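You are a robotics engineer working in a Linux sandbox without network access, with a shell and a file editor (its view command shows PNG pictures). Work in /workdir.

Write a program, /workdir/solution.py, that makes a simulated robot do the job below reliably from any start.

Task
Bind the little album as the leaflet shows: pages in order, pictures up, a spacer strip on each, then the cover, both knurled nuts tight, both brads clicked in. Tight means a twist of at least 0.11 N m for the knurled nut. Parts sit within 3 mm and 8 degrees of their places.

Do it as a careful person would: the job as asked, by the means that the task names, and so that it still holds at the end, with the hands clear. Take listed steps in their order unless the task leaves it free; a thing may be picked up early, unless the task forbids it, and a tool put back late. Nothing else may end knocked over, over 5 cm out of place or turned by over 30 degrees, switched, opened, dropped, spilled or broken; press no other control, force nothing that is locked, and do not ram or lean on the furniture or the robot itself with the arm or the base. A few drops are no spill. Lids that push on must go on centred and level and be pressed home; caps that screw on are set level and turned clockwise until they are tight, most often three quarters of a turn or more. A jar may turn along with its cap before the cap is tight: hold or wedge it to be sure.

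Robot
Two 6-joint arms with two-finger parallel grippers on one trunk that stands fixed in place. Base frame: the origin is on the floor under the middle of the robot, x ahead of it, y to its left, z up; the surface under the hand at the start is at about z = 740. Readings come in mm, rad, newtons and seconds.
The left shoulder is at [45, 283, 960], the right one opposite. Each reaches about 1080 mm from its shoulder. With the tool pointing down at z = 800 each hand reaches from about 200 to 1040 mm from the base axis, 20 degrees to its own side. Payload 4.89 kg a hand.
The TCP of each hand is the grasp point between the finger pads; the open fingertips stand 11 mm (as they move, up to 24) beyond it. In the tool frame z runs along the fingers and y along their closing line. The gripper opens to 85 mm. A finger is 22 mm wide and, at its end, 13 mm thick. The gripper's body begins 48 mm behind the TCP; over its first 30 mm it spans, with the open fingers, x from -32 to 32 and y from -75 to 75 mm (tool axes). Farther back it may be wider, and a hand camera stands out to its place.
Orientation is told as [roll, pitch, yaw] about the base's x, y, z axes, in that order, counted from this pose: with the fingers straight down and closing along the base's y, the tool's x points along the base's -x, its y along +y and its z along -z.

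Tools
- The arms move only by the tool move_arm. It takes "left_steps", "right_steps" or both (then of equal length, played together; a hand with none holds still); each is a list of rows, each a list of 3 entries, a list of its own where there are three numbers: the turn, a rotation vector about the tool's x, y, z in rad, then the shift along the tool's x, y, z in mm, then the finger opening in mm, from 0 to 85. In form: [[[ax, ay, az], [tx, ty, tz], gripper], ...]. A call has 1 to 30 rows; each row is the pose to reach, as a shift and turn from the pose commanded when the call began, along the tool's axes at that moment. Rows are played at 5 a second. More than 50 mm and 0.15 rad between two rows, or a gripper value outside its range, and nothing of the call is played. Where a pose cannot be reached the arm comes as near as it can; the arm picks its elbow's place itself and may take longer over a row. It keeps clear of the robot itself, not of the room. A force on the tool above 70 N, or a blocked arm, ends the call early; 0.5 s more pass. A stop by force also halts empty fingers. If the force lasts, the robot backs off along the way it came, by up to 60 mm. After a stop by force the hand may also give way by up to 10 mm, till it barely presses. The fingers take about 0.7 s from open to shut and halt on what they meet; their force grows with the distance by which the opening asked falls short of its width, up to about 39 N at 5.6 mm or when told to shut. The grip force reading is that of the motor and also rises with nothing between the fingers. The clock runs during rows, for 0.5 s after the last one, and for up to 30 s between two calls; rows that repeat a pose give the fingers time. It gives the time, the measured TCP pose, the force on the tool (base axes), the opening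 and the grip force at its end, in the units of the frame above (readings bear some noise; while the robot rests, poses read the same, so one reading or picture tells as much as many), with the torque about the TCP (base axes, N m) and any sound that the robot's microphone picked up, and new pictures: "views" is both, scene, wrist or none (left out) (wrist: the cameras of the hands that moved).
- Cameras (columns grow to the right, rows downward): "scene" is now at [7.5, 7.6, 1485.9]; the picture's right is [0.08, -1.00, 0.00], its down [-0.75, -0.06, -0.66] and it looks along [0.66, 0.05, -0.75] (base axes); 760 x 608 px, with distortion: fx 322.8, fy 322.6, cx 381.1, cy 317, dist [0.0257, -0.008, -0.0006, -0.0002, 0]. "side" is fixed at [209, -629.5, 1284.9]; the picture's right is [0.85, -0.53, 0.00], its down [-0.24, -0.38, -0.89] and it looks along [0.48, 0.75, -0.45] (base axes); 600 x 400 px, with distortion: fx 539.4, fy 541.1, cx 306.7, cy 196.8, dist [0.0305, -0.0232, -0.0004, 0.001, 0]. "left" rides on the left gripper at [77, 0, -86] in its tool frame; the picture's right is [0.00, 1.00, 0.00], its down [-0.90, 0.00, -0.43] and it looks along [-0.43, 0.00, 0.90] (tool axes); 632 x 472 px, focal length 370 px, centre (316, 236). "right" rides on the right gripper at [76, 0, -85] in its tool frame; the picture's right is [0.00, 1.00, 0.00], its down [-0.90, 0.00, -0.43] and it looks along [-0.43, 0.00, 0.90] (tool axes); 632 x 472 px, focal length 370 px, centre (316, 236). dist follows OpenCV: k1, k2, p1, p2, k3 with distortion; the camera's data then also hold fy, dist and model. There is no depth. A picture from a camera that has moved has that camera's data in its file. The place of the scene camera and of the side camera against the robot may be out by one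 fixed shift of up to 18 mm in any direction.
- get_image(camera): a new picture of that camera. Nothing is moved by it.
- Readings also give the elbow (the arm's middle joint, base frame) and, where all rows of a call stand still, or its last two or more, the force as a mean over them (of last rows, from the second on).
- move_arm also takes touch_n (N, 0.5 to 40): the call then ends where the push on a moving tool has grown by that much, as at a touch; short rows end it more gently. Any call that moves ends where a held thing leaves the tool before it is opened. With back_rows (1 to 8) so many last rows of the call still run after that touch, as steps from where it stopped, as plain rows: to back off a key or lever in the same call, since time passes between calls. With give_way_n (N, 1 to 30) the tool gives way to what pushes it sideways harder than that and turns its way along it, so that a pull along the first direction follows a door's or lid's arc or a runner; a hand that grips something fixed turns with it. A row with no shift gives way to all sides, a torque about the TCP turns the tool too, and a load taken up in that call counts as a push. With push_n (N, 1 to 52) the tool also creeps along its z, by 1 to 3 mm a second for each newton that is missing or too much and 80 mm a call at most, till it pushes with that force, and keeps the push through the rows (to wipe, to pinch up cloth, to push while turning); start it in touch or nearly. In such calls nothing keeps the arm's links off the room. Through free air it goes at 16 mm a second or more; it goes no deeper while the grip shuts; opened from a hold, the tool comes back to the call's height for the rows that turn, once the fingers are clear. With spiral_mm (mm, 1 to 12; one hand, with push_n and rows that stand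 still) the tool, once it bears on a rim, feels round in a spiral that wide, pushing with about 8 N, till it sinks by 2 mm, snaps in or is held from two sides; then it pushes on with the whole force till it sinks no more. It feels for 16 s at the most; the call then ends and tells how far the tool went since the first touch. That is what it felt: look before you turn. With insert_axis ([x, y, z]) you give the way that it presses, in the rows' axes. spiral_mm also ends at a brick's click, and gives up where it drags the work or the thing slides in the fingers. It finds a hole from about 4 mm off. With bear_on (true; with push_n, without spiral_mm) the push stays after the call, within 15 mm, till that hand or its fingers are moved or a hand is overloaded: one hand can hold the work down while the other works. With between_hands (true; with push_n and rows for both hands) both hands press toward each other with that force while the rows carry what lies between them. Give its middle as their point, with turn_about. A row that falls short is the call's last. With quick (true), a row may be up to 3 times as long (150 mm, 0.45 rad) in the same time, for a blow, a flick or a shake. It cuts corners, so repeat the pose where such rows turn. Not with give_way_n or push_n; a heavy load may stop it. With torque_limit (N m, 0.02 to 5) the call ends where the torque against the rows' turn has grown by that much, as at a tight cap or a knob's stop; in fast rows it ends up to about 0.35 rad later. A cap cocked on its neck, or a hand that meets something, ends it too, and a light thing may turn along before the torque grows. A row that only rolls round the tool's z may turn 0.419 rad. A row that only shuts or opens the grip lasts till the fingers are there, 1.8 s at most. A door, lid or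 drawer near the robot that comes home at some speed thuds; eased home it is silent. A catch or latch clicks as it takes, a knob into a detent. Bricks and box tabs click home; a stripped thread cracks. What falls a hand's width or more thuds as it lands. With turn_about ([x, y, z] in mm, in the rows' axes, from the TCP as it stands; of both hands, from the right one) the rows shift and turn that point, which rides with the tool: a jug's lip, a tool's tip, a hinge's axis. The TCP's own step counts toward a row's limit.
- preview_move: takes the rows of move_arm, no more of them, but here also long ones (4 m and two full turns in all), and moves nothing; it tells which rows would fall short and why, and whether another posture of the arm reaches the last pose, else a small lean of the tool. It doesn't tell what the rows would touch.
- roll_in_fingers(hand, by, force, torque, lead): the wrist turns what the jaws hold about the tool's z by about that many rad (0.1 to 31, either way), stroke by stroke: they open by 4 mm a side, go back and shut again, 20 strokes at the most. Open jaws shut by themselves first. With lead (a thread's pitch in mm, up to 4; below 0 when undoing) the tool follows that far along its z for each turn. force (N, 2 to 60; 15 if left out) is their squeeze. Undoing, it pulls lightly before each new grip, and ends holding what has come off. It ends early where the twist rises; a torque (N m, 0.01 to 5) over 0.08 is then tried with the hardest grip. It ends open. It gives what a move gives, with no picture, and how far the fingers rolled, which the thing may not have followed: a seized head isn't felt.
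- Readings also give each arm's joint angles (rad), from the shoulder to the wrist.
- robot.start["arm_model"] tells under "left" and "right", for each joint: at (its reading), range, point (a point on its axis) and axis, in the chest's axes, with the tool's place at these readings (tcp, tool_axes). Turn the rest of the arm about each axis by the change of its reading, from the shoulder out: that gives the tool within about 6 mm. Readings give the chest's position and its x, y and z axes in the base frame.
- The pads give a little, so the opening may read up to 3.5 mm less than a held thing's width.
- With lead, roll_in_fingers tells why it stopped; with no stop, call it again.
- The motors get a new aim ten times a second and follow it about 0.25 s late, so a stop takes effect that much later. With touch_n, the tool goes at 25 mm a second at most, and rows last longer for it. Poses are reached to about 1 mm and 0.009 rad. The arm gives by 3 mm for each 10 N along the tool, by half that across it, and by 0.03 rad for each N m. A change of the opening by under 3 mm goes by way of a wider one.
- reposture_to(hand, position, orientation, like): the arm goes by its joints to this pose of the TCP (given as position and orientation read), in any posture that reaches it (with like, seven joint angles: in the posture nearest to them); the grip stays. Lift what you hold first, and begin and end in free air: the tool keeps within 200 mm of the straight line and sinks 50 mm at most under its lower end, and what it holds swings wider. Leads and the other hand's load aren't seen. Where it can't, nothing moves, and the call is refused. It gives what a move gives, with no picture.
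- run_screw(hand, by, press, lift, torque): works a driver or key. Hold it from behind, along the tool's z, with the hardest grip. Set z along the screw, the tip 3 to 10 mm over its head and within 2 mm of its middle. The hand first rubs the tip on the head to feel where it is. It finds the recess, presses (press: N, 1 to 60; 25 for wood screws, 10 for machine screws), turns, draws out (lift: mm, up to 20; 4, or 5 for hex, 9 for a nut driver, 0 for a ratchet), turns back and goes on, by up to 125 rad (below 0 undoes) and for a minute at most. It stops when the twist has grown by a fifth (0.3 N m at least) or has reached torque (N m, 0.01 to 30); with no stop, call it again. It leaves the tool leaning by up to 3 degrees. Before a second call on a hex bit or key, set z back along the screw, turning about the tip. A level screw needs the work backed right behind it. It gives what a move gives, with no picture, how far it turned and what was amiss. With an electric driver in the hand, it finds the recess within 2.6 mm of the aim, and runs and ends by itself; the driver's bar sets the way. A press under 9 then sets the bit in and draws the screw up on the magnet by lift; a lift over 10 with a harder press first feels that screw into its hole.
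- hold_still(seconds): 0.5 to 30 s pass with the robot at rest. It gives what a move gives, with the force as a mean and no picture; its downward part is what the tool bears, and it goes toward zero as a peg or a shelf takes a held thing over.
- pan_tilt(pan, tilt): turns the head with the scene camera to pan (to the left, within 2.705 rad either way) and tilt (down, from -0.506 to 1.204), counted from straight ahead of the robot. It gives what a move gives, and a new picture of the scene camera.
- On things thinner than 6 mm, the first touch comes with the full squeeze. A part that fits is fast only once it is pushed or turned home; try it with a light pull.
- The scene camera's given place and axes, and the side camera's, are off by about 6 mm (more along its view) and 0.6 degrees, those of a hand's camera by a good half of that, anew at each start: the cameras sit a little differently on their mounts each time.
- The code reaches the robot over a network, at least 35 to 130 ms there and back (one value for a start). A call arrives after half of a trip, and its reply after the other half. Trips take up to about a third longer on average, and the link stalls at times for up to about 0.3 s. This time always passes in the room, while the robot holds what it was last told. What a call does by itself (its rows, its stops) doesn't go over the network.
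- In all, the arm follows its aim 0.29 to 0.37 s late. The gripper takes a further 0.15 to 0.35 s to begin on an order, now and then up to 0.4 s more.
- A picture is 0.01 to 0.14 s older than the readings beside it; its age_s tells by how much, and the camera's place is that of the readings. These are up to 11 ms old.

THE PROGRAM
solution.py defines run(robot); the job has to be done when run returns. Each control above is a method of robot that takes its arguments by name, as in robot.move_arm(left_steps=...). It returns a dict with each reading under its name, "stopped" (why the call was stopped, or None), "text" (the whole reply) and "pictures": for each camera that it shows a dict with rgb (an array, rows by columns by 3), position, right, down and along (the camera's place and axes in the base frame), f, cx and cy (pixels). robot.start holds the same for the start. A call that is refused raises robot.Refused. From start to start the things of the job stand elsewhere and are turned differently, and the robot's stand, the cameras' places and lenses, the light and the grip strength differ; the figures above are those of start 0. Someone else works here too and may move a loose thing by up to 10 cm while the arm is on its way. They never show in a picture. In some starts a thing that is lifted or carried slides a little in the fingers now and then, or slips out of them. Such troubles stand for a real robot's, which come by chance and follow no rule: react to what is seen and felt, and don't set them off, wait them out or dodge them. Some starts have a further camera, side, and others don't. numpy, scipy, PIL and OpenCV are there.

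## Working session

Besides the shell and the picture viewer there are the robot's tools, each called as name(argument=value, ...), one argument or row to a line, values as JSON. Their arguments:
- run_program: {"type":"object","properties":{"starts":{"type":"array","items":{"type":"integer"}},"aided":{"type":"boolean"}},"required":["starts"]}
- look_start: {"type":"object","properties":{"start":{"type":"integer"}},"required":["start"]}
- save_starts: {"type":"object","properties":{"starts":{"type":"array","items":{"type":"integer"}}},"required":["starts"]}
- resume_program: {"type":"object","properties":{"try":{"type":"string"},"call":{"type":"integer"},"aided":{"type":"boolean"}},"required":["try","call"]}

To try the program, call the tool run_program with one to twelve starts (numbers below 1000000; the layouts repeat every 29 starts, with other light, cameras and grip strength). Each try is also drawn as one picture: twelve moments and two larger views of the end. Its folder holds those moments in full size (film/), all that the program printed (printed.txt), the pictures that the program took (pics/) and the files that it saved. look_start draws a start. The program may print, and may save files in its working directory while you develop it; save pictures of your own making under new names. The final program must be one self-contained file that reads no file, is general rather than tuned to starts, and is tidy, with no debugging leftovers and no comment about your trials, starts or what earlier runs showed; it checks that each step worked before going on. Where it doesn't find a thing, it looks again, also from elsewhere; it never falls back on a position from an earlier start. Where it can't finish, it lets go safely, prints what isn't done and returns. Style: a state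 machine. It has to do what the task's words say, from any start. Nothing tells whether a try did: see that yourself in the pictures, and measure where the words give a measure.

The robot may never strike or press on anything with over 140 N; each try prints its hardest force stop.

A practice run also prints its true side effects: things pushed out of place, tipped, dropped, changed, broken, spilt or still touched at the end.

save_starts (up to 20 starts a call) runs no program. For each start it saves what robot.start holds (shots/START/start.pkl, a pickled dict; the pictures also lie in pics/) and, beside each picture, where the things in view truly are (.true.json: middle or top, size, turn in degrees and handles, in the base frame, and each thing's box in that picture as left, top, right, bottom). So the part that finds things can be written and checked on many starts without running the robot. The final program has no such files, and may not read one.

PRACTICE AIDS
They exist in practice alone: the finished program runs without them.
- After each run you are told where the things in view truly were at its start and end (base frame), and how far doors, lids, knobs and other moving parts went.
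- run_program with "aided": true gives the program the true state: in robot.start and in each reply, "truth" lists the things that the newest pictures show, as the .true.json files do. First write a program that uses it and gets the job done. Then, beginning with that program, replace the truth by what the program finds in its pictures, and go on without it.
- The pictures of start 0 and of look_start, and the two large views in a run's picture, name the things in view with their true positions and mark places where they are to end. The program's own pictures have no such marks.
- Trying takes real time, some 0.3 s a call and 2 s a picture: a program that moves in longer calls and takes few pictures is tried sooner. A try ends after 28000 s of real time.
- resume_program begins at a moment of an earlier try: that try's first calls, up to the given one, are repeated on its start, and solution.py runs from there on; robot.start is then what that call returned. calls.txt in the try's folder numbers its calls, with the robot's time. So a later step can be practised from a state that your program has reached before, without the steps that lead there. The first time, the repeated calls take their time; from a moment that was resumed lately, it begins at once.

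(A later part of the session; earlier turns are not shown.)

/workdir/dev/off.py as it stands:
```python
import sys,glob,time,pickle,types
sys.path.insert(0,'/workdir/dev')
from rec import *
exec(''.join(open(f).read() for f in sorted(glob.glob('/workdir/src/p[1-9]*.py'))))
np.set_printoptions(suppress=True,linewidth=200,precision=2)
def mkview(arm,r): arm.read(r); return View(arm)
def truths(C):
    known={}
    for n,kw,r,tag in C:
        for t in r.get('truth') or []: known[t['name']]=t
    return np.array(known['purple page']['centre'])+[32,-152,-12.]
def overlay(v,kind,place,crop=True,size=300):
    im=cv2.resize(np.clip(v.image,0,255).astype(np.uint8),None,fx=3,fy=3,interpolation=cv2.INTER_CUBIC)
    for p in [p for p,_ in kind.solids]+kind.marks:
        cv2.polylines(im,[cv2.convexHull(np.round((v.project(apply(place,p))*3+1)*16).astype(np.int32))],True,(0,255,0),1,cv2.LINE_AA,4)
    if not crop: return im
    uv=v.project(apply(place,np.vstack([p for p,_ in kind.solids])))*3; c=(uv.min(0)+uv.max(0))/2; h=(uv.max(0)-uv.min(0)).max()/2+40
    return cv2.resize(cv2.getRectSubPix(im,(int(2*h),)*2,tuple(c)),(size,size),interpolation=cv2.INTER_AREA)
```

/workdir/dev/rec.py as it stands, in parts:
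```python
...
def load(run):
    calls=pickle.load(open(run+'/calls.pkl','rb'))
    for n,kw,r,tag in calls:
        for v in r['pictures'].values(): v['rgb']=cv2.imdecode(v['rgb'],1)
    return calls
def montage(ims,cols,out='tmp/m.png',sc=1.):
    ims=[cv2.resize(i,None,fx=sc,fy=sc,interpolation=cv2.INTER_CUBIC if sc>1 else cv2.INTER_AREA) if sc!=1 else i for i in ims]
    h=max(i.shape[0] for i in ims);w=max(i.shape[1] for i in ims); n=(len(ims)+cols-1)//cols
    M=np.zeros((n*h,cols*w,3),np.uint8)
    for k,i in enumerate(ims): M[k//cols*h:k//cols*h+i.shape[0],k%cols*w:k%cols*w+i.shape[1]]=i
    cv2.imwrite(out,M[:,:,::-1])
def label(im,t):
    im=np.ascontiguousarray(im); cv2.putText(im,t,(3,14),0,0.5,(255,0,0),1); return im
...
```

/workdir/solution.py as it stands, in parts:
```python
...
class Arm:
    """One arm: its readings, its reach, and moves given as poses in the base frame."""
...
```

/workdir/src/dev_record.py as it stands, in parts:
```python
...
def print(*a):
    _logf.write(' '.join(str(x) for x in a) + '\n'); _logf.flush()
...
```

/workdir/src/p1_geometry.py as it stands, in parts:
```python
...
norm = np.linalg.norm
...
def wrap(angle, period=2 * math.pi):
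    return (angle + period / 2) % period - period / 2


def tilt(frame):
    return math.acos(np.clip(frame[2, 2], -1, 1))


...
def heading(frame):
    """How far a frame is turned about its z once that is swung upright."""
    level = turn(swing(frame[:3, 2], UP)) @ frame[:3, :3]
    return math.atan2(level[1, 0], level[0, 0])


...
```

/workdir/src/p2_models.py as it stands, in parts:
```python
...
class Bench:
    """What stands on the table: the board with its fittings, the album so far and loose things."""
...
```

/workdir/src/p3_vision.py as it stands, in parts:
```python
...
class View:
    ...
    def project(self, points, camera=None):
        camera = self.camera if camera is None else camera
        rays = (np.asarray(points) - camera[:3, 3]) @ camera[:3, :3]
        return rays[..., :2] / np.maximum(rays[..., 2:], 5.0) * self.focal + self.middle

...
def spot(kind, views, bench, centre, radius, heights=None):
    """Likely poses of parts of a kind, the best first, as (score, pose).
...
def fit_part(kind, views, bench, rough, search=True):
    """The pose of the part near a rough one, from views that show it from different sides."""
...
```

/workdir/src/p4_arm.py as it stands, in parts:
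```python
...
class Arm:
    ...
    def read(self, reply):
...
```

```bash
cd /workdir && cat > tmp/t3.py <<'EOF'
exec(open('/workdir/dev/off.py').read())
cal=pickle.load(open('tmp/cal2.pkl','rb'))
KIND={'spacer strip':STRIP,'knurled nut':NUT,'daisy brad':BRAD,'front cover':COVER,'yellow page':PAGES[1]}
want=sys.argv[1]; ims=[]
rng=np.random.default_rng(0)
for run in sorted(glob.glob('runs/01[34]_*'))[int(sys.argv[2]):int(sys.argv[3])]:
    C=load(run); B=truths(C); rob=types.SimpleNamespace(start=C[0][2]); bench=Bench()
    arms={}
    for s in('left','right'):
        A=arms[s]=Arm(rob,s); A.eye,A.board,A.felt=cal[run,s]
    tags=[]
    for n,kw,r,tag in C:
        if tag.startswith('pair') and tag not in tags: tags.append(tag)
    for tg in tags:
        nm,c,yaw,tl=eval(tg[5:]); kind=KIND[nm]
        if want not in nm: continue
        V=[mkview(arms[list(r['pictures'])[0]],r) for n,kw,r,tag in C if tag==tg and r['pictures']]
        c=np.array(c)-B; t=time.time()
        F=spot(kind,V,bench,c+[*rng.normal(0,3,2),0],80 if kind.flat else 45,[kind.rest+z for z in (-9,-4.5,0,4.5,9)])
        t1=time.time()-t
        if not F: print(run[9:],nm,c,'NOT SPOTTED'); continue
        s,p=min(F,key=lambda f:norm(f[1][:2,3]-c[:2]))
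        S=fit_part(kind,V,bench,p)
        P=S.place
        per={'strip':180,'page':360,'nut':360,'brad':60}[kind.family]
        ey=wrap(math.degrees(heading(P))+90-yaw,per) if kind is not NUT else 0
        print(run[9:],nm[:8],c,'n',len(V),'spot %.2f'%s,p[:3,3]-c,'| fit',P[:3,3]-c,'yaw %.1f tilt %.0f/%d'%(ey,math.degrees(tilt(P)),tl),'L' if S.level else '-','agr %.2f'%S.agreement,'%.1f %.1fs'%(t1,time.time()-t-t1))
        ims+=[label(overlay(v,kind,P),f'{run[9:]} {tl}') for v in V]
montage(ims[:60],10 if want in('nut','brad') else 6,sc=0.55 if want in ('nut','brad') else 0.9)
EOF
python tmp/t3.py strip 0 12
```

```text
start1 spacer s [-179. -211.    2.] n 2 spot 0.93 [ 2.  -2.  -4.5] | fit [0.26 0.19 0.  ] yaw 0.2 tilt 0/0 L agr 0.97 1.0 0.7s
start1 spacer s [  76. -205.   10.] n 2 spot 0.77 [ 0.  -2.  -3.5] | fit [ 0.23 -0.23  0.38] yaw -0.1 tilt 8/14 - agr 0.97 0.7 0.4s
start1 spacer s [-134.  -62.    2.] n 2 spot 0.93 [ 2. -1.  0.] | fit [0.07 0.17 0.  ] yaw -0.4 tilt 0/0 L agr 0.97 0.7 0.6s
start1 spacer s [-139.   -1.    2.] n 2 spot 0.93 [ 2.  -1.  -4.5] | fit [0.08 0.06 0.  ] yaw 0.4 tilt 0/0 L agr 0.97 0.9 0.5s
start1 spacer s [91.  5.  2.] n 2 spot 0.94 [0.  0.  4.5] | fit [0.08 0.44 0.  ] yaw -0.4 tilt 0/0 L agr 0.98 1.0 0.6s
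start15 spacer s [-103. -383.   -1.] n 2 spot 0.87 [ 2.   0.  -1.5] | fit [ 0.49 -0.21 -0.23] yaw 0.6 tilt 18/8 - agr 0.96 0.8 0.4s
start15 spacer s [  -2. -381.   -1.] n 2 spot 0.89 [-1.   1.  -1.5] | fit [-0.13 -0.12  0.12] yaw -1.3 tilt 16/7 - agr 0.96 1.1 0.7s
start15 spacer s [-137. -198.    8.] n 2 spot 0.92 [ 2.  4. -6.] | fit [-0.07 -0.02 -0.63] yaw -0.2 tilt 51/52 - agr 0.98 1.1 0.8s
start15 spacer s [-194. -157.    2.] n 2 spot 0.88 [ 2. -1.  0.] | fit [ 0.16 -0.33  0.  ] yaw -0.2 tilt 0/0 L agr 0.95 1.1 0.7s
start15 spacer s [-89. -15.   2.] n 2 spot 0.95 [3. 1. 0.] | fit [0.02 0.13 0.  ] yaw -0.0 tilt 0/0 L agr 0.98 0.8 0.7s
start18 spacer s [-158. -296.    2.] n 2 spot 0.91 [4. 0. 0.] | fit [0.32 0.04 0.  ] yaw 0.1 tilt 0/0 L agr 0.98 0.7 0.8s
start18 spacer s [ 140. -279.   -2.] n 2 spot 0.87 [ 2.  3. -5.] | fit [-0.    0.61  0.08] yaw -0.4 tilt 18/14 - agr 0.95 0.7 0.5s
start18 spacer s [  79. -211.    7.] n 2 spot 0.87 [ 1.  0. -5.] | fit [-0.51  0.65 -0.35] yaw 0.2 tilt 39/41 - agr 0.97 0.8 0.5s
start18 spacer s [  83. -111.   11.] n 2 spot 0.83 [2. 3. 0.] | fit [ 0.   -0.35  1.1 ] yaw -0.4 tilt 9/10 - agr 0.98 0.9 0.4s
start18 spacer s [-120.   31.    2.] n 2 spot 0.93 [1. 1. 0.] | fit [ 0.13 -0.06  0.  ] yaw 0.4 tilt 0/0 L agr 0.98 0.7 0.5s
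start4 spacer s [  52. -390.   -1.] n 2 spot 0.91 [ 1.  1. -6.] | fit [0.19 0.23 0.41] yaw -1.0 tilt 14/6 - agr 0.95 0.8 0.7s
start4 spacer s [-102. -370.    0.] n 2 spot 0.86 [ 0.   0.  -2.5] | fit [ 0.14 -0.01  0.55] yaw -0.6 tilt 16/10 - agr 0.97 1.0 0.6s
start4 spacer s [ -19. -303.    2.] n 2 spot 0.93 [ 1.   1.  -4.5] | fit [0.29 0.06 0.  ] yaw -0.3 tilt 0/0 L agr 0.98 0.8 0.8s
start4 spacer s [  90. -102.   11.] n 2 spot 0.86 [ 2.   0.  -4.5] | fit [0.31 0.04 0.43] yaw 0.1 tilt 3/4 - agr 0.98 1.0 0.6s
start4 spacer s [-219.  -17.   -7.] n 2 spot 0.91 [0. 0. 0.] | fit [ 0.1  -0.37  0.  ] yaw 0.6 tilt 0/0 L agr 0.92 1.1 0.6s
start37 spacer s [  18. -390.   -2.] n 2 spot 0.87 [ 2.   1.  -0.5] | fit [0.39 0.02 0.12] yaw 0.9 tilt 17/7 - agr 0.96 0.9 0.5s
start37 spacer s [-108. -388.   -1.] n 2 spot 0.88 [0. 2. 3.] | fit [-0.24  0.1   0.36] yaw -0.4 tilt 15/6 - agr 0.94 1.1 0.7s
start37 spacer s [ 119. -314.    2.] n 2 spot 0.85 [ 1.  -1.  -4.5] | fit [-0.35  0.17  0.  ] yaw 0.2 tilt 0/0 L agr 0.96 1.2 0.7s
start37 spacer s [  66. -260.    2.] n 2 spot 0.93 [0. 2. 0.] | fit [0.07 0.1  0.  ] yaw -0.5 tilt 0/0 L agr 0.99 1.0 0.4s
start37 spacer s [  95. -125.    7.] n 2 spot 0.92 [ 1.  0. -5.] | fit [ 0.63  0.53 -0.61] yaw -0.0 tilt 39/42 - agr 0.98 1.1 0.7s
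start38 spacer s [  73. -375.   -7.] n 2 spot 0.91 [-1.   0.   4.5] | fit [0.1  0.34 0.88] yaw 0.4 tilt 17/0 - agr 0.93 1.2 0.8s
start38 spacer s [ 136. -294.   -7.] n 2 spot 0.92 [ 0. -2.  0.] | fit [0.26 0.22 1.49] yaw 1.2 tilt 22/0 - agr 0.95 1.1 0.6s
start38 spacer s [ -51. -254.    2.] n 2 spot 0.93 [ 2.  -3.  -4.5] | fit [ 0.14 -0.18  0.  ] yaw -0.0 tilt 0/0 L agr 0.96 1.0 0.7s
start38 spacer s [  51. -179.    2.] n 2 spot 0.94 [ 3. -2.  0.] | fit [0.35 0.06 0.  ] yaw 0.5 tilt 0/0 L agr 0.97 1.0 0.8s
start38 spacer s [-107.  -10.    2.] n 2 spot 0.93 [0. 2. 0.] | fit [-0.06 -0.03  0.  ] yaw 0.5 tilt 0/0 L agr 0.98 1.0 0.7s
start45 spacer s [ -92. -378.   -2.] n 2 spot 0.88 [-1.  0.  4.] | fit [0.07 0.23 0.24] yaw -0.3 tilt 16/12 - agr 0.95 0.9 0.5s
start45 spacer s [  75. -338.    2.] n 2 spot 0.87 [-1.  -1.   4.5] | fit [0.47 0.34 0.  ] yaw -0.4 tilt 0/0 L agr 0.97 0.8 0.6s
start45 spacer s [  -7. -260.    2.] n 2 spot 0.92 [3. 1. 0.] | fit [0.17 0.14 0.  ] yaw -0.4 tilt 0/0 L agr 0.98 0.9 0.5s
start45 spacer s [-201. -220.    2.] n 2 spot 0.81 [ 3. -2.  0.] | fit [ 0.43 -0.22  0.  ] yaw 0.4 tilt 0/0 L agr 0.95 0.9 0.6s
start45 spacer s [-132.   14.    2.] n 2 spot 0.94 [0.  1.  4.5] | fit [0.19 0.09 0.  ] yaw -0.3 tilt 0/0 L agr 0.98 1.1 0.9s
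start48 spacer s [-126. -386.   -7.] n 2 spot 0.93 [ 2. -2.  0.] | fit [-0.31  0.08  0.  ] yaw -0.1 tilt 0/0 L agr 0.94 1.0 0.7s
start48 spacer s [ 117. -308.    2.] n 2 spot 0.88 [ 1.   0.  -4.5] | fit [-0.35  0.12  0.  ] yaw 0.2 tilt 0/0 L agr 0.96 0.8 0.8s
start48 spacer s [-186. -258.    2.] n 2 spot 0.86 [1. 0. 0.] | fit [-0.1   0.07  0.  ] yaw 0.3 tilt 0/0 L agr 0.97 0.7 0.5s
start48 spacer s [ -31. -165.    2.] n 2 spot 0.90 [-2. -1.  0.] | fit [-0.06  0.4   0.  ] yaw -0.3 tilt 0/0 L agr 0.96 0.8 0.5s
start48 spacer s [ -97. -116.    9.] n 2 spot 0.85 [-2.  -2.  -2.5] | fit [-0.57 -0.04  0.15] yaw 0.9 tilt 21/22 - agr 0.96 1.0 0.5s
start50 spacer s [  -3. -413.   -7.] n 2 spot 0.91 [3. 0. 0.] | fit [0.21 0.19 0.  ] yaw -0.1 tilt 0/0 L agr 0.94 0.8 0.5s
start50 spacer s [  89. -317.    2.] n 2 spot 0.89 [ 3.  5. -9.] | fit [0.14 0.04 0.  ] yaw -0.0 tilt 0/0 L agr 0.97 0.7 0.5s
start50 spacer s [-185. -276.    2.] n 2 spot 0.88 [2. 0. 0.] | fit [0.11 0.32 0.  ] yaw 0.5 tilt 0/0 L agr 0.97 0.9 0.7s
start50 spacer s [-97. -41.   2.] n 2 spot 0.91 [ 2.  -2.  -4.5] | fit [0.3  0.05 0.  ] yaw -0.5 tilt 0/0 L agr 0.98 1.0 0.5s
start50 spacer s [-144.   13.    2.] n 2 spot 0.91 [-2. -1.  0.] | fit [-0.02  0.09  0.  ] yaw 0.1 tilt 0/0 L agr 0.96 1.0 0.5s
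start53 spacer s [ -26. -375.    0.] n 2 spot 0.90 [-1.   1.  -2.5] | fit [0.55 0.2  0.06] yaw -1.0 tilt 15/8 - agr 0.96 1.0 0.7s
start53 spacer s [  99. -297.    2.] n 2 spot 0.89 [ 3.   0.  -4.5] | fit [0.16 0.06 1.81] yaw 0.6 tilt 10/0 - agr 0.96 1.0 0.5s
start53 spacer s [  62. -198.    8.] n 2 spot 0.89 [ 1.  -1.  -1.5] | fit [ 0.44 -0.08 -0.38] yaw -0.4 tilt 51/52 - agr 0.97 0.9 0.4s
start53 spacer s [-129. -146.    7.] n 2 spot 0.92 [ 2.  2. -5.] | fit [ 0.13  0.21 -0.87] yaw 0.3 tilt 5/5 - agr 0.99 0.8 0.5s
start53 spacer s [84.  3.  2.] n 2 spot 0.94 [-2.   0.   4.5] | fit [-0.05  0.24  2.27] yaw 0.2 tilt 7/0 - agr 0.98 0.9 0.6s
start55 spacer s [ -13. -352.    2.] n 2 spot 0.87 [0. 1. 0.] | fit [0.06 0.22 0.  ] yaw 0.0 tilt 0/0 L agr 0.96 1.0 0.7s
start55 spacer s [-119. -172.    2.] n 2 spot 0.93 [0. 1. 0.] | fit [ 0.09 -0.12  0.  ] yaw 0.2 tilt 0/0 L agr 0.97 0.8 0.4s
start55 spacer s [-99. -52.   2.] n 2 spot 0.92 [ 1.   0.  -4.5] | fit [-0.04  0.02  0.  ] yaw 0.6 tilt 0/0 L agr 0.96 0.7 0.8s
start55 spacer s [107. -48.   2.] n 2 spot 0.83 [0. 0. 0.] | fit [0.3 0.5 0. ] yaw 0.5 tilt 0/0 L agr 0.95 1.0 0.7s
start55 spacer s [-152.    7.    2.] n 2 spot 0.93 [-1.  1.  0.] | fit [0.09 0.16 0.  ] yaw 0.4 tilt 0/0 L agr 0.97 1.0 0.7s
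start56 spacer s [-101. -400.   -2.] n 2 spot 0.89 [ 2. -2. -5.] | fit [ 0.13 -0.08  0.03] yaw -0.3 tilt 16/6 - agr 0.97 1.0 0.6s
start56 spacer s [  71. -363.    1.] n 2 spot 0.88 [2. 1. 1.] | fit [ 0.46 -0.27  1.32] yaw 0.3 tilt 12/9 - agr 0.96 1.0 0.8s
start56 spacer s [  57. -124.    8.] n 2 spot 0.88 [0. 2. 3.] | fit [ 0.25 -0.16 -0.07] yaw -0.3 tilt 9/6 - agr 0.98 0.9 0.6s
start56 spacer s [-136. -117.    8.] n 2 spot 0.90 [ 0.   0.  -1.5] | fit [ 0.21  0.19 -0.4 ] yaw 0.2 tilt 51/52 - agr 0.98 0.7 0.4s
start56 spacer s [-181.    2.    2.] n 2 spot 0.93 [ 1.  -1.  -4.5] | fit [ 0.12 -0.09  0.  ] yaw 0.4 tilt 0/0 L agr 0.95 0.9 0.7s
```

View /workdir/tmp/m.png

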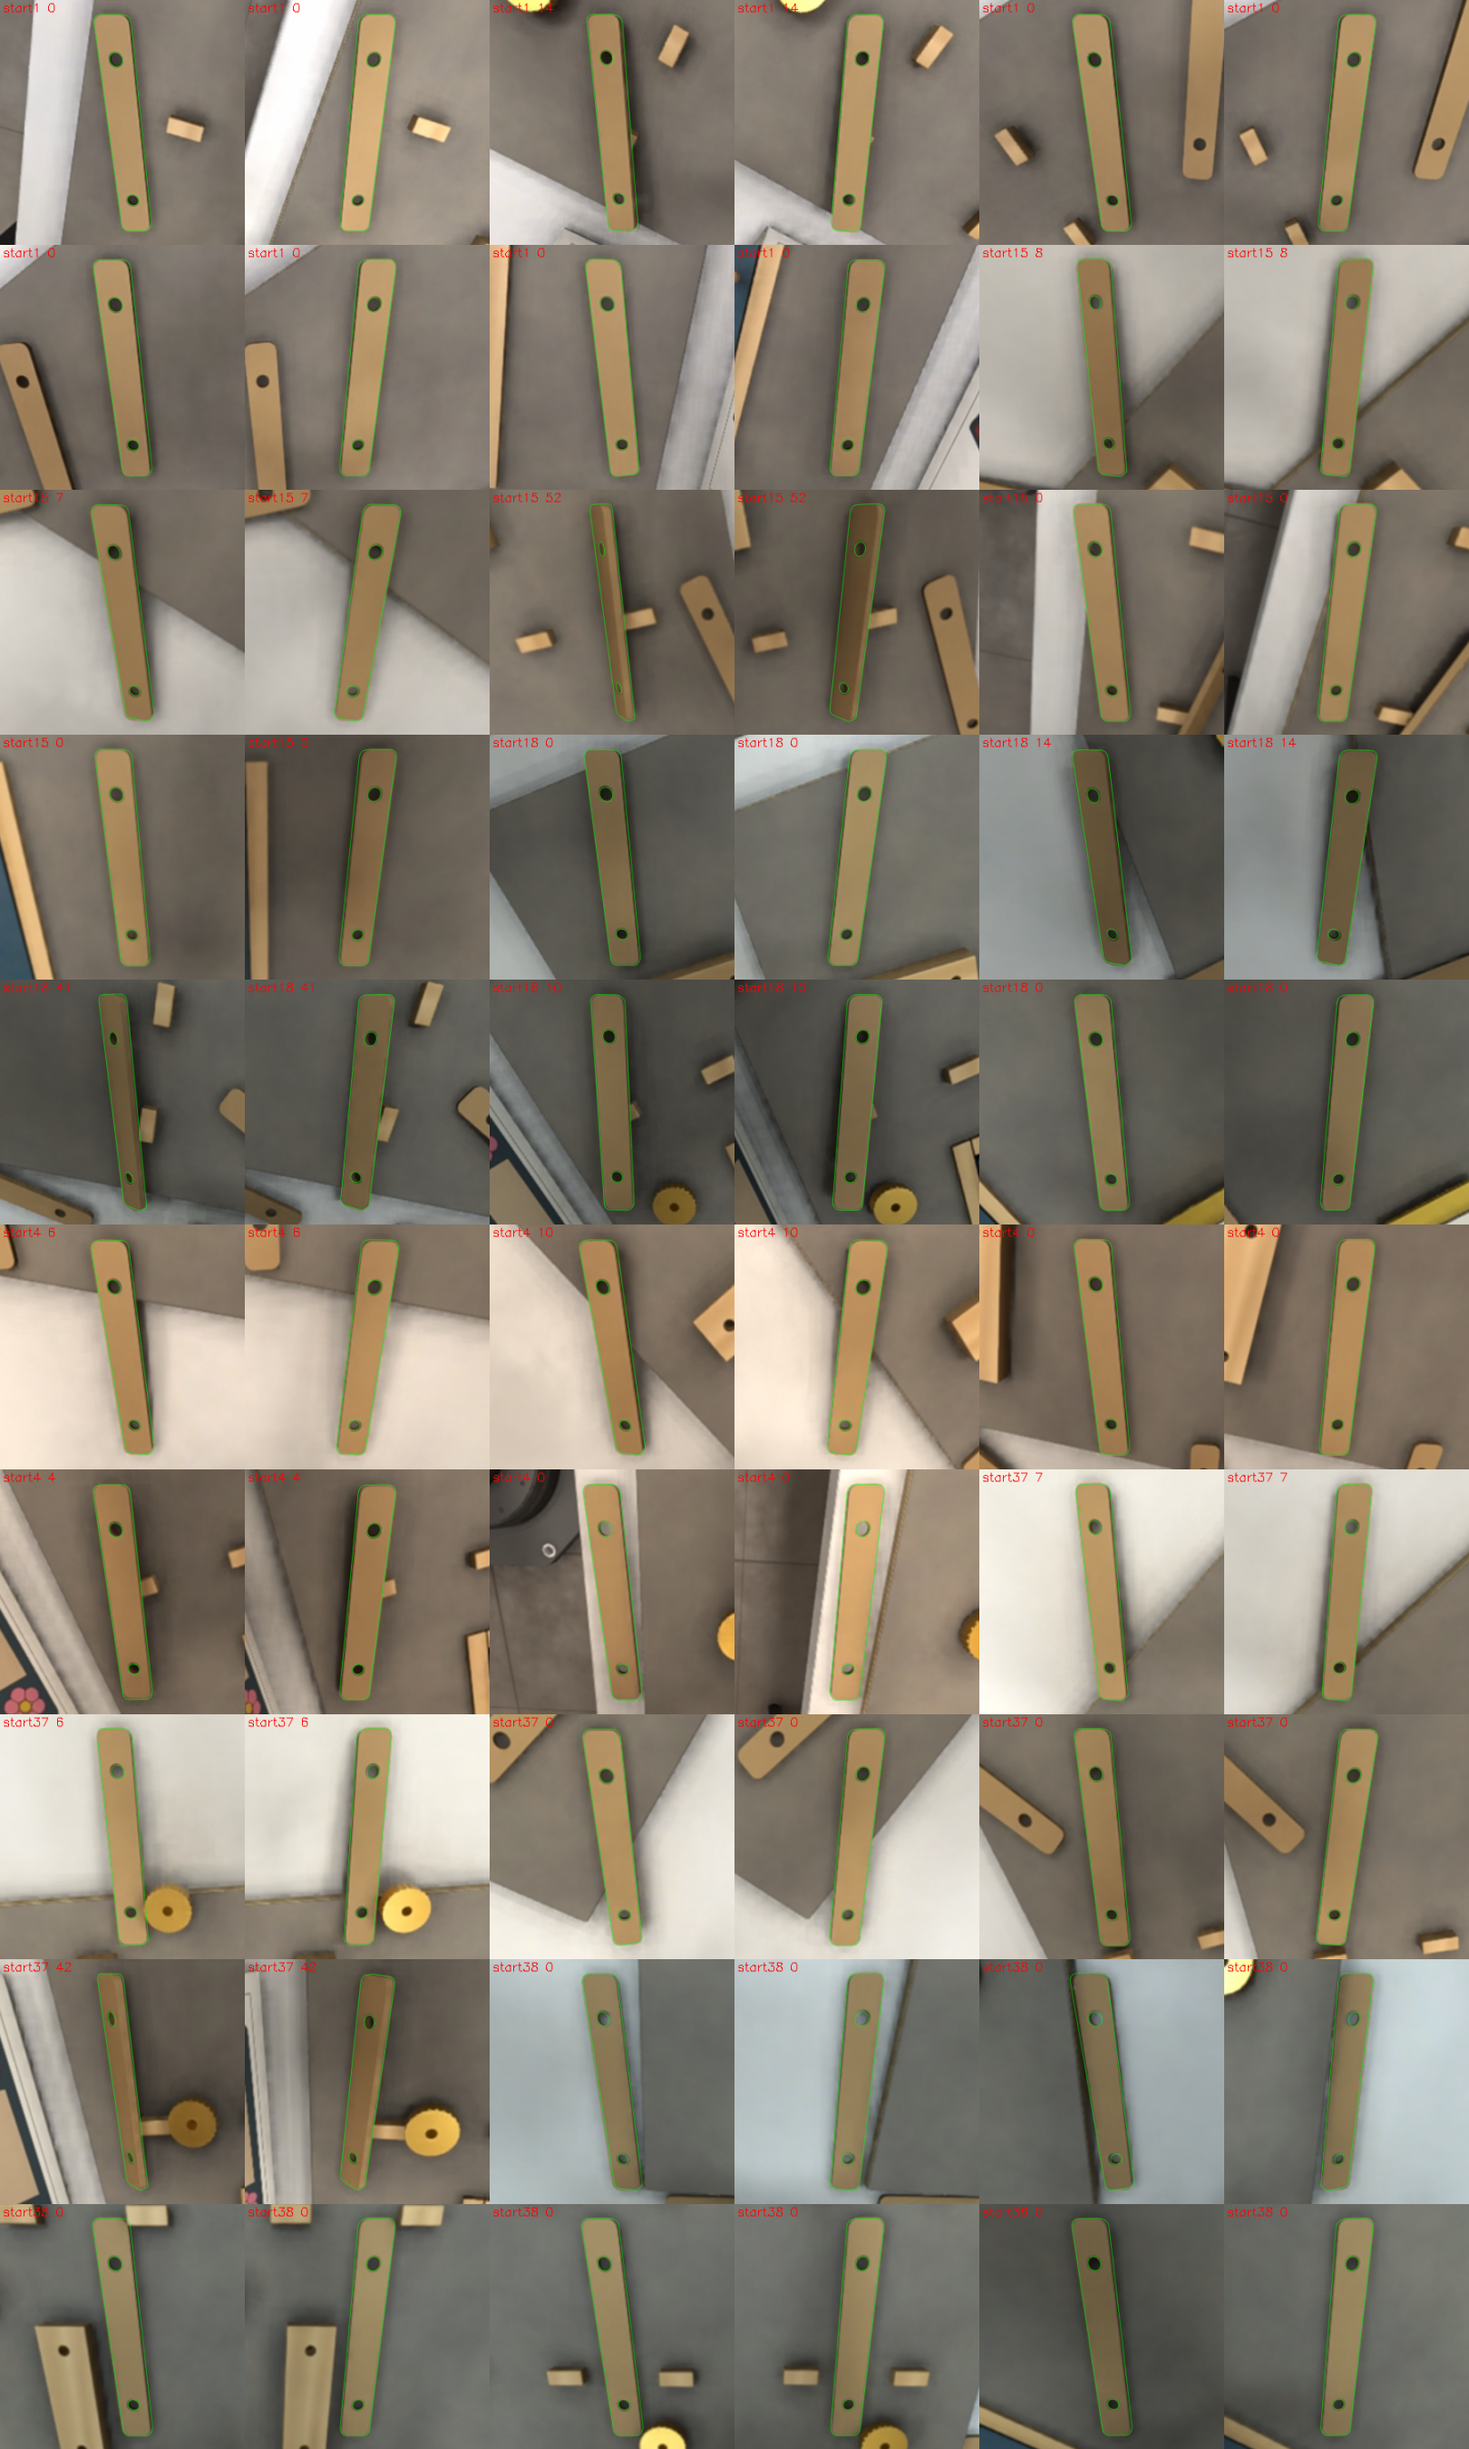

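```bash
cd /workdir && python tmp/t3.py nut 0 12; cp tmp/m.png tmp/m2.png; python tmp/t3.py brad 0 12
```

```text
start1 knurled  [  80. -345.    6.] n 2 spot 0.91 [-3.  0.  9.] | fit [-0.08  0.5   3.18] yaw 0.0 tilt 5/0 - agr 0.97 0.2 0.5s
start1 knurled  [-133. -317.    6.] n 2 spot 0.89 [-1.  -1.5  4.5] | fit [ 0.04 -0.03  2.47] yaw 0.0 tilt 1/0 - agr 0.97 0.1 0.3s
start15 knurled  [ 142. -290.   -3.] n 2 spot 0.91 [-2.   1.  13.5] | fit [0.54 0.52 2.13] yaw 0.0 tilt 2/0 - agr 0.96 0.1 0.3s
start15 knurled  [70. 48.  6.] n 2 spot 0.91 [-2.  0.  9.] | fit [-0.31  0.1   3.15] yaw 0.0 tilt 5/0 - agr 0.98 0.1 0.2s
start18 knurled  [  56. -322.    6.] n 2 spot 0.90 [-2.   0.5  9. ] | fit [0.14 0.16 2.53] yaw 0.0 tilt 5/0 - agr 0.98 0.1 0.3s
start18 knurled  [ 80. -47.   6.] n 2 spot 0.91 [-2.  0.  9.] | fit [-0.38  0.26  4.11] yaw 0.0 tilt 8/0 - agr 0.97 0.1 0.2s
start4 knurled  [-56. -76.   6.] n 2 spot 0.91 [-1.  -1.   4.5] | fit [-0.51 -0.12  4.25] yaw 0.0 tilt 5/0 - agr 0.97 0.1 0.2s
start4 knurled  [-153.  -26.    6.] n 2 spot 0.91 [-2.5 -0.5  9. ] | fit [-0.56 -0.19  3.39] yaw 0.0 tilt 5/0 - agr 0.98 0.1 0.2s
start37 knurled  [-128. -355.    6.] n 2 spot 0.90 [-2. -1.  9.] | fit [-0.16  0.5   2.96] yaw 0.0 tilt 7/0 - agr 0.96 0.1 0.5s
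start37 knurled  [  61. -108.    6.] n 2 spot 0.91 [-2.  0.  9.] | fit [-0.22 -0.16  3.2 ] yaw 0.0 tilt 2/0 - agr 0.98 0.1 0.3s
start38 knurled  [  73. -237.    6.] n 2 spot 0.91 [-1.5 -0.5  9. ] | fit [-0.21  0.02  3.63] yaw 0.0 tilt 6/0 - agr 0.98 0.1 0.4s
start38 knurled  [ -75. -136.    6.] n 2 spot 0.92 [-2.  -0.5  9. ] | fit [-0.21 -0.11  3.29] yaw 0.0 tilt 2/0 - agr 0.98 0.1 0.3s
start45 knurled  [ 135. -239.   -1.] n 2 spot 0.92 [1.5 0.  7. ] | fit [0.89 0.02 1.4 ] yaw 0.0 tilt 26/23 - agr 0.95 0.1 0.4s
start45 knurled  [-68. -57.   6.] n 2 spot 0.90 [-2.  0.  9.] | fit [-0.28  0.01  3.55] yaw 0.0 tilt 5/0 - agr 0.98 0.1 0.2s
start48 knurled  [  29. -401.   -3.] n 2 spot 0.91 [-2.5 -0.5 13.5] | fit [-0.73 -0.31  2.68] yaw 0.0 tilt 4/0 - agr 0.96 0.1 0.4s
start48 knurled  [89. -8.  6.] n 2 spot 0.89 [-3. -1.  9.] | fit [-0.39 -0.23  3.11] yaw 0.0 tilt 4/0 - agr 0.97 0.1 0.2s
start50 knurled  [  -7. -220.    6.] n 2 spot 0.90 [-3.   0.5  9. ] | fit [-0.19  0.13  3.19] yaw 0.0 tilt 6/0 - agr 0.97 0.1 0.4s
start50 knurled  [  60. -204.    6.] n 2 spot 0.90 [-2.  1.  9.] | fit [-0.08  0.    2.78] yaw 0.0 tilt 3/0 - agr 0.97 0.1 0.4s
start53 knurled  [-132. -351.    6.] n 2 spot 0.91 [-2.  0.  9.] | fit [-0.    0.4   2.58] yaw 0.0 tilt 4/0 - agr 0.97 0.1 0.4s
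start53 knurled  [ 108. -176.    6.] n 2 spot 0.92 [-2.5 -0.5  9. ] | fit [-0.28 -0.04  2.81] yaw 0.0 tilt 3/0 - agr 0.98 0.1 0.4s
start55 knurled  [-165. -284.    6.] n 2 spot 0.90 [-1.  -1.   4.5] | fit [-0.15 -0.11  2.87] yaw 0.0 tilt 2/0 - agr 0.96 0.1 0.3s
start55 knurled  [ 180. -262.   -3.] n 2 spot 0.91 [-5. -1.  9.] | fit [1.14 0.8  0.  ] yaw 0.0 tilt 0/0 L agr 0.95 0.1 0.3s
start56 knurled  [  -3. -231.    6.] n 2 spot 0.90 [-2.   0.5  9. ] | fit [-0.06  0.1   2.82] yaw 0.0 tilt 3/0 - agr 0.97 0.1 0.2s
start56 knurled  [106. -31.   6.] n 2 spot 0.91 [-0.5  0.   4.5] | fit [-0.32  0.08  2.35] yaw 0.0 tilt 3/0 - agr 0.97 0.1 0.4s
start1 daisy br [-188. -314.    8.] n 2 spot 0.82 [0.  0.  6.5] | fit [0.06 0.02 4.49] yaw 0.5 tilt 2/0 - agr 0.89 0.1 1.1s
start1 daisy br [ 146. -131.    3.] n 2 spot 0.69 [-1.  -1.5 -2. ] | fit [-0.12 -0.16  0.37] yaw 2.8 tilt 12/134 - agr 0.77 0.1 0.9s
start15 daisy br [  69. -238.    8.] n 2 spot 0.81 [-0.5 -0.5  6.5] | fit [-0.05 -0.04  3.73] yaw 0.6 tilt 3/0 - agr 0.89 0.0 0.6s
start15 daisy br [  17. -109.   17.] n 2 spot 0.81 [1. 0. 2.] | fit [0.11 0.04 4.07] yaw 0.2 tilt 5/0 - agr 0.87 0.0 0.6s
start18 daisy br [-168. -190.    8.] n 2 spot 0.83 [-0.5  0.5  6.5] | fit [0.   0.19 3.92] yaw -0.5 tilt 3/0 - agr 0.91 0.1 0.5s
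start18 daisy br [-187. -137.    8.] n 2 spot 0.82 [-0.5  0.   6.5] | fit [0.05 0.18 4.04] yaw -0.3 tilt 4/0 - agr 0.91 0.0 0.5s
start4 daisy br [-180. -333.    8.] n 2 spot 0.81 [0.5 0.5 2. ] | fit [0.17 0.09 3.62] yaw 0.1 tilt 4/0 - agr 0.90 0.0 0.6s
start4 daisy br [ 124. -262.    8.] n 2 spot 0.80 [-1.  -0.5  2. ] | fit [-0.26  0.02  3.84] yaw 0.6 tilt 4/0 - agr 0.87 0.1 0.7s
start37 daisy br [   9. -155.    8.] n 2 spot 0.83 [-0.5 -1.   6.5] | fit [-0.09 -0.02  4.19] yaw -0.1 tilt 2/0 - agr 0.90 0.0 0.6s
start37 daisy br [-111.   35.    8.] n 2 spot 0.83 [-0.5  0.   6.5] | fit [-0.28  0.06  4.7 ] yaw -0.3 tilt 3/0 - agr 0.91 0.1 0.6s
start38 daisy br [-125. -235.    8.] n 2 spot 0.81 [ 0.  -0.5  2. ] | fit [ 0.02 -0.02  3.65] yaw -0.4 tilt 3/0 - agr 0.91 0.1 0.6s
start38 daisy br [-153. -154.    8.] n 2 spot 0.82 [-0.5 -0.5  6.5] | fit [ 0.07 -0.03  4.33] yaw 0.0 tilt 3/0 - agr 0.91 0.1 0.9s
start45 daisy br [-176. -345.    8.] n 2 spot 0.81 [0.  0.  6.5] | fit [0.15 0.07 4.07] yaw 0.5 tilt 4/0 - agr 0.90 0.1 0.5s
start45 daisy br [-134. -234.    8.] n 2 spot 0.81 [-0.5  0.   2. ] | fit [0.08 0.16 3.69] yaw 0.1 tilt 3/0 - agr 0.91 0.0 0.4s
start48 daisy br [  88. -208.    8.] n 2 spot 0.86 [ 0.5 -0.5  2. ] | fit [ 0.38 -1.77  2.55] yaw 0.2 tilt 39/40 - agr 0.94 0.1 0.8s
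start48 daisy br [-73. -44.   8.] n 2 spot 0.81 [ 0.  -1.   6.5] | fit [-0.22  0.12  4.07] yaw 0.3 tilt 3/0 - agr 0.90 0.1 0.7s
start50 daisy br [ -44. -182.    8.] n 2 spot 0.81 [0.  0.5 6.5] | fit [ 0.18 -0.08  3.76] yaw -0.6 tilt 3/0 - agr 0.90 0.1 0.7s
start50 daisy br [-21. -98.   8.] n 2 spot 0.90 [1. 1. 2.] | fit [1.8  0.82 2.97] yaw 6.8 tilt 39/39 - agr 0.92 0.0 0.4s
start53 daisy br [  71. -378.   -1.] n 2 spot 0.81 [-0.5  0.   6.5] | fit [0.34 0.43 4.27] yaw 0.4 tilt 5/0 - agr 0.84 0.1 0.7s
start53 daisy br [-153.  -54.    8.] n 2 spot 0.81 [0.5 1.  2. ] | fit [0.03 0.15 4.29] yaw -0.2 tilt 6/0 - agr 0.89 0.0 0.6s
start55 daisy br [ -26. -250.    8.] n 2 spot 0.81 [-1.   0.5  2. ] | fit [-0.28 -0.    4.54] yaw -0.9 tilt 1/0 - agr 0.90 0.0 0.6s
start55 daisy br [ 116. -144.    8.] n 2 spot 0.82 [-0.5 -1.  -2.5] | fit [-0.43 -0.02  3.63] yaw 0.2 tilt 3/0 - agr 0.92 0.0 0.6s
start56 daisy br [ 131. -281.   -1.] n 2 spot 0.88 [-0.5  0.5  2. ] | fit [0.13 0.64 1.47] yaw 16.1 tilt 147/36 - agr 0.90 0.0 0.7s
start56 daisy br [-63. -50.   8.] n 2 spot 0.81 [-0.5  0.   2. ] | fit [0.03 0.11 4.04] yaw 0.5 tilt 2/0 - agr 0.90 0.1 0.4s
```

View /workdir/tmp/m2.png

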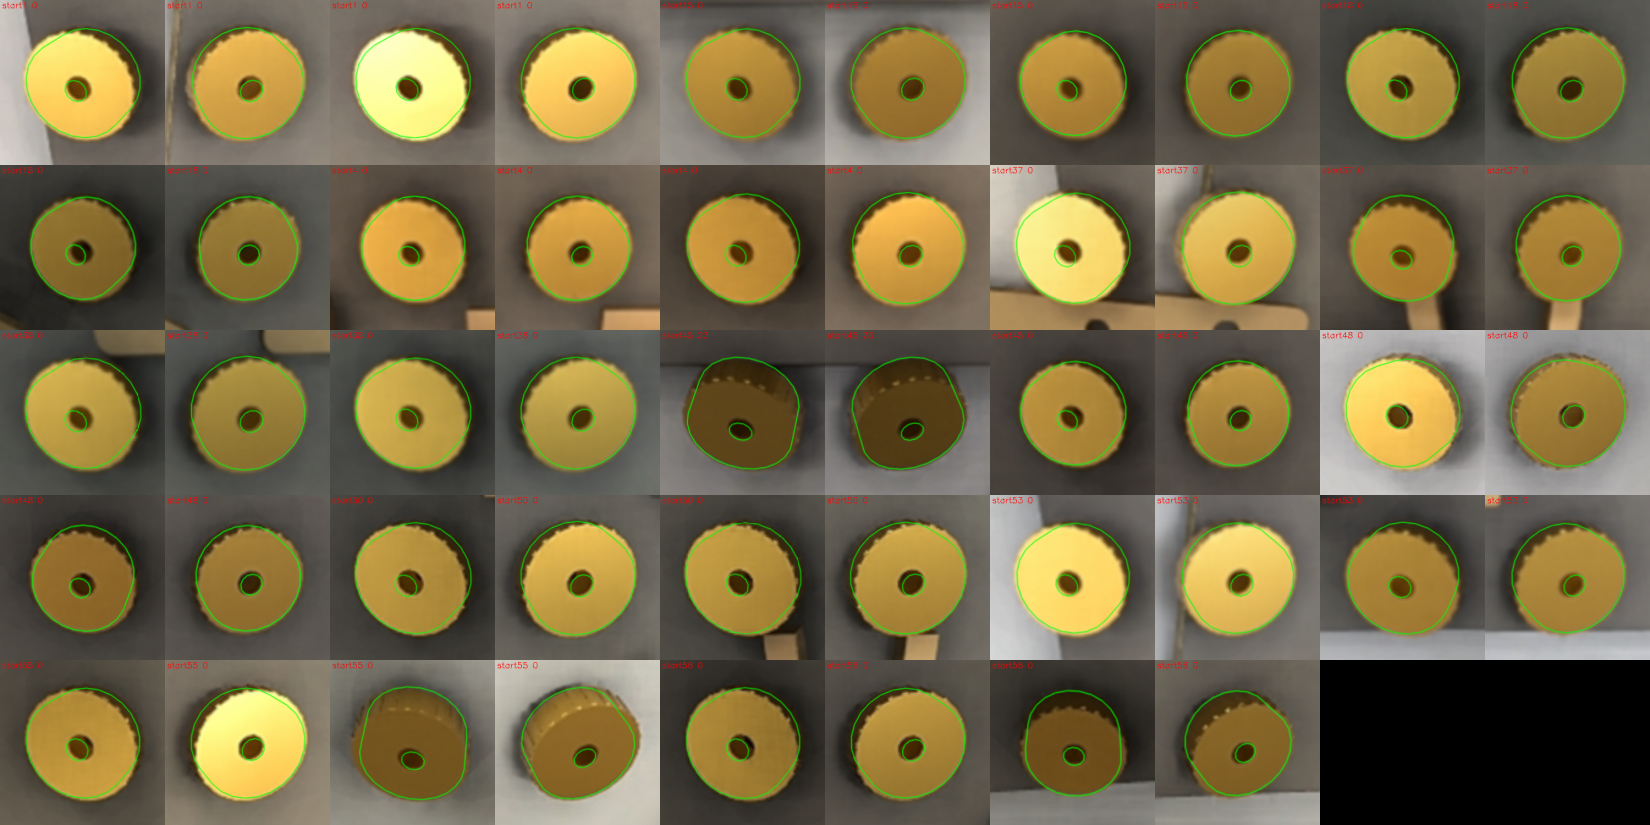

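View /workdir/tmp/m.png

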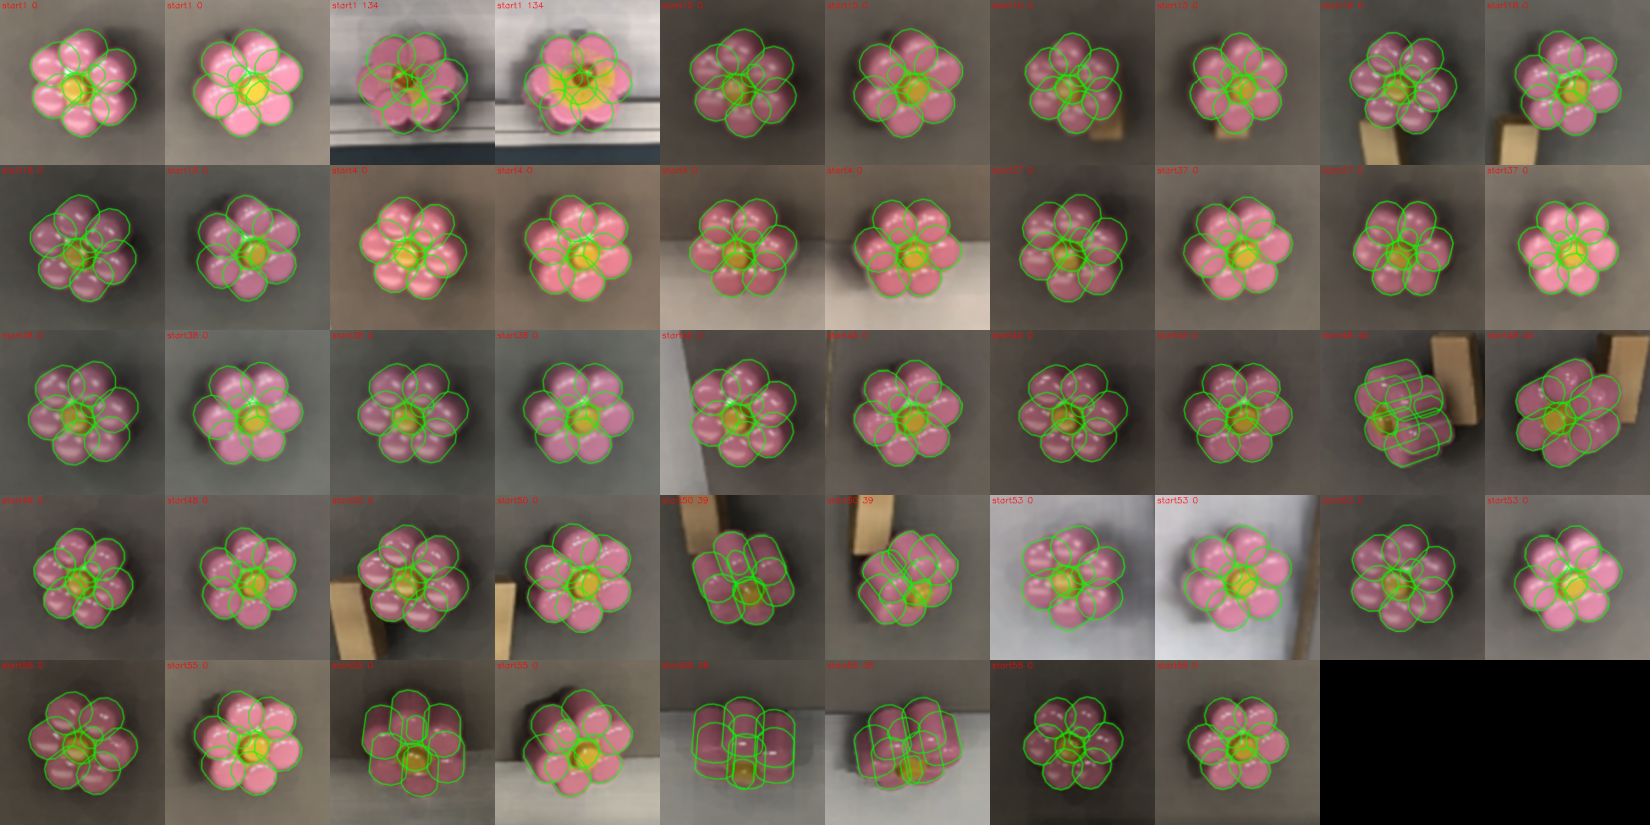

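```bash
cd /workdir && cat > tmp/t4.py <<'EOF'
exec(open('/workdir/dev/off.py').read())
cal=pickle.load(open('tmp/cal2.pkl','rb'))
data=[]; ims=[]
for run in sorted(glob.glob('runs/01[34]_*')):
    C=load(run); B=truths(C); rob=types.SimpleNamespace(start=C[0][2])
    A=Arm(rob,'right'); A.eye,A.board,A.felt=cal[run,'right']
    for n,kw,r,tag in C:
        if tag[:3] in('pai','pre') and r['pictures'] and 'brad' in tag:
            nm,c,yaw,tl=eval(tag[tag.index('('):])
            if tl>10 or run.endswith('55'):
                v=mkview(A,r); uv=v.project(np.array(c)-B); h=int(15*v.focal/norm(np.array(c)-B-v.camera[:3,3]))
                im=cv2.getRectSubPix(r['pictures']['right']['rgb'],(2*h,2*h),tuple(uv))
                im=np.clip(im*(230/np.percentile(im,99)),0,255).astype(np.uint8)
                ims.append(label(cv2.resize(im,(300,300),interpolation=cv2.INTER_CUBIC),f'{run[9:]} {tl} {tag[:3]}'))
montage(ims,5)
EOF
python tmp/t4.py
```

```text
(no output)
```

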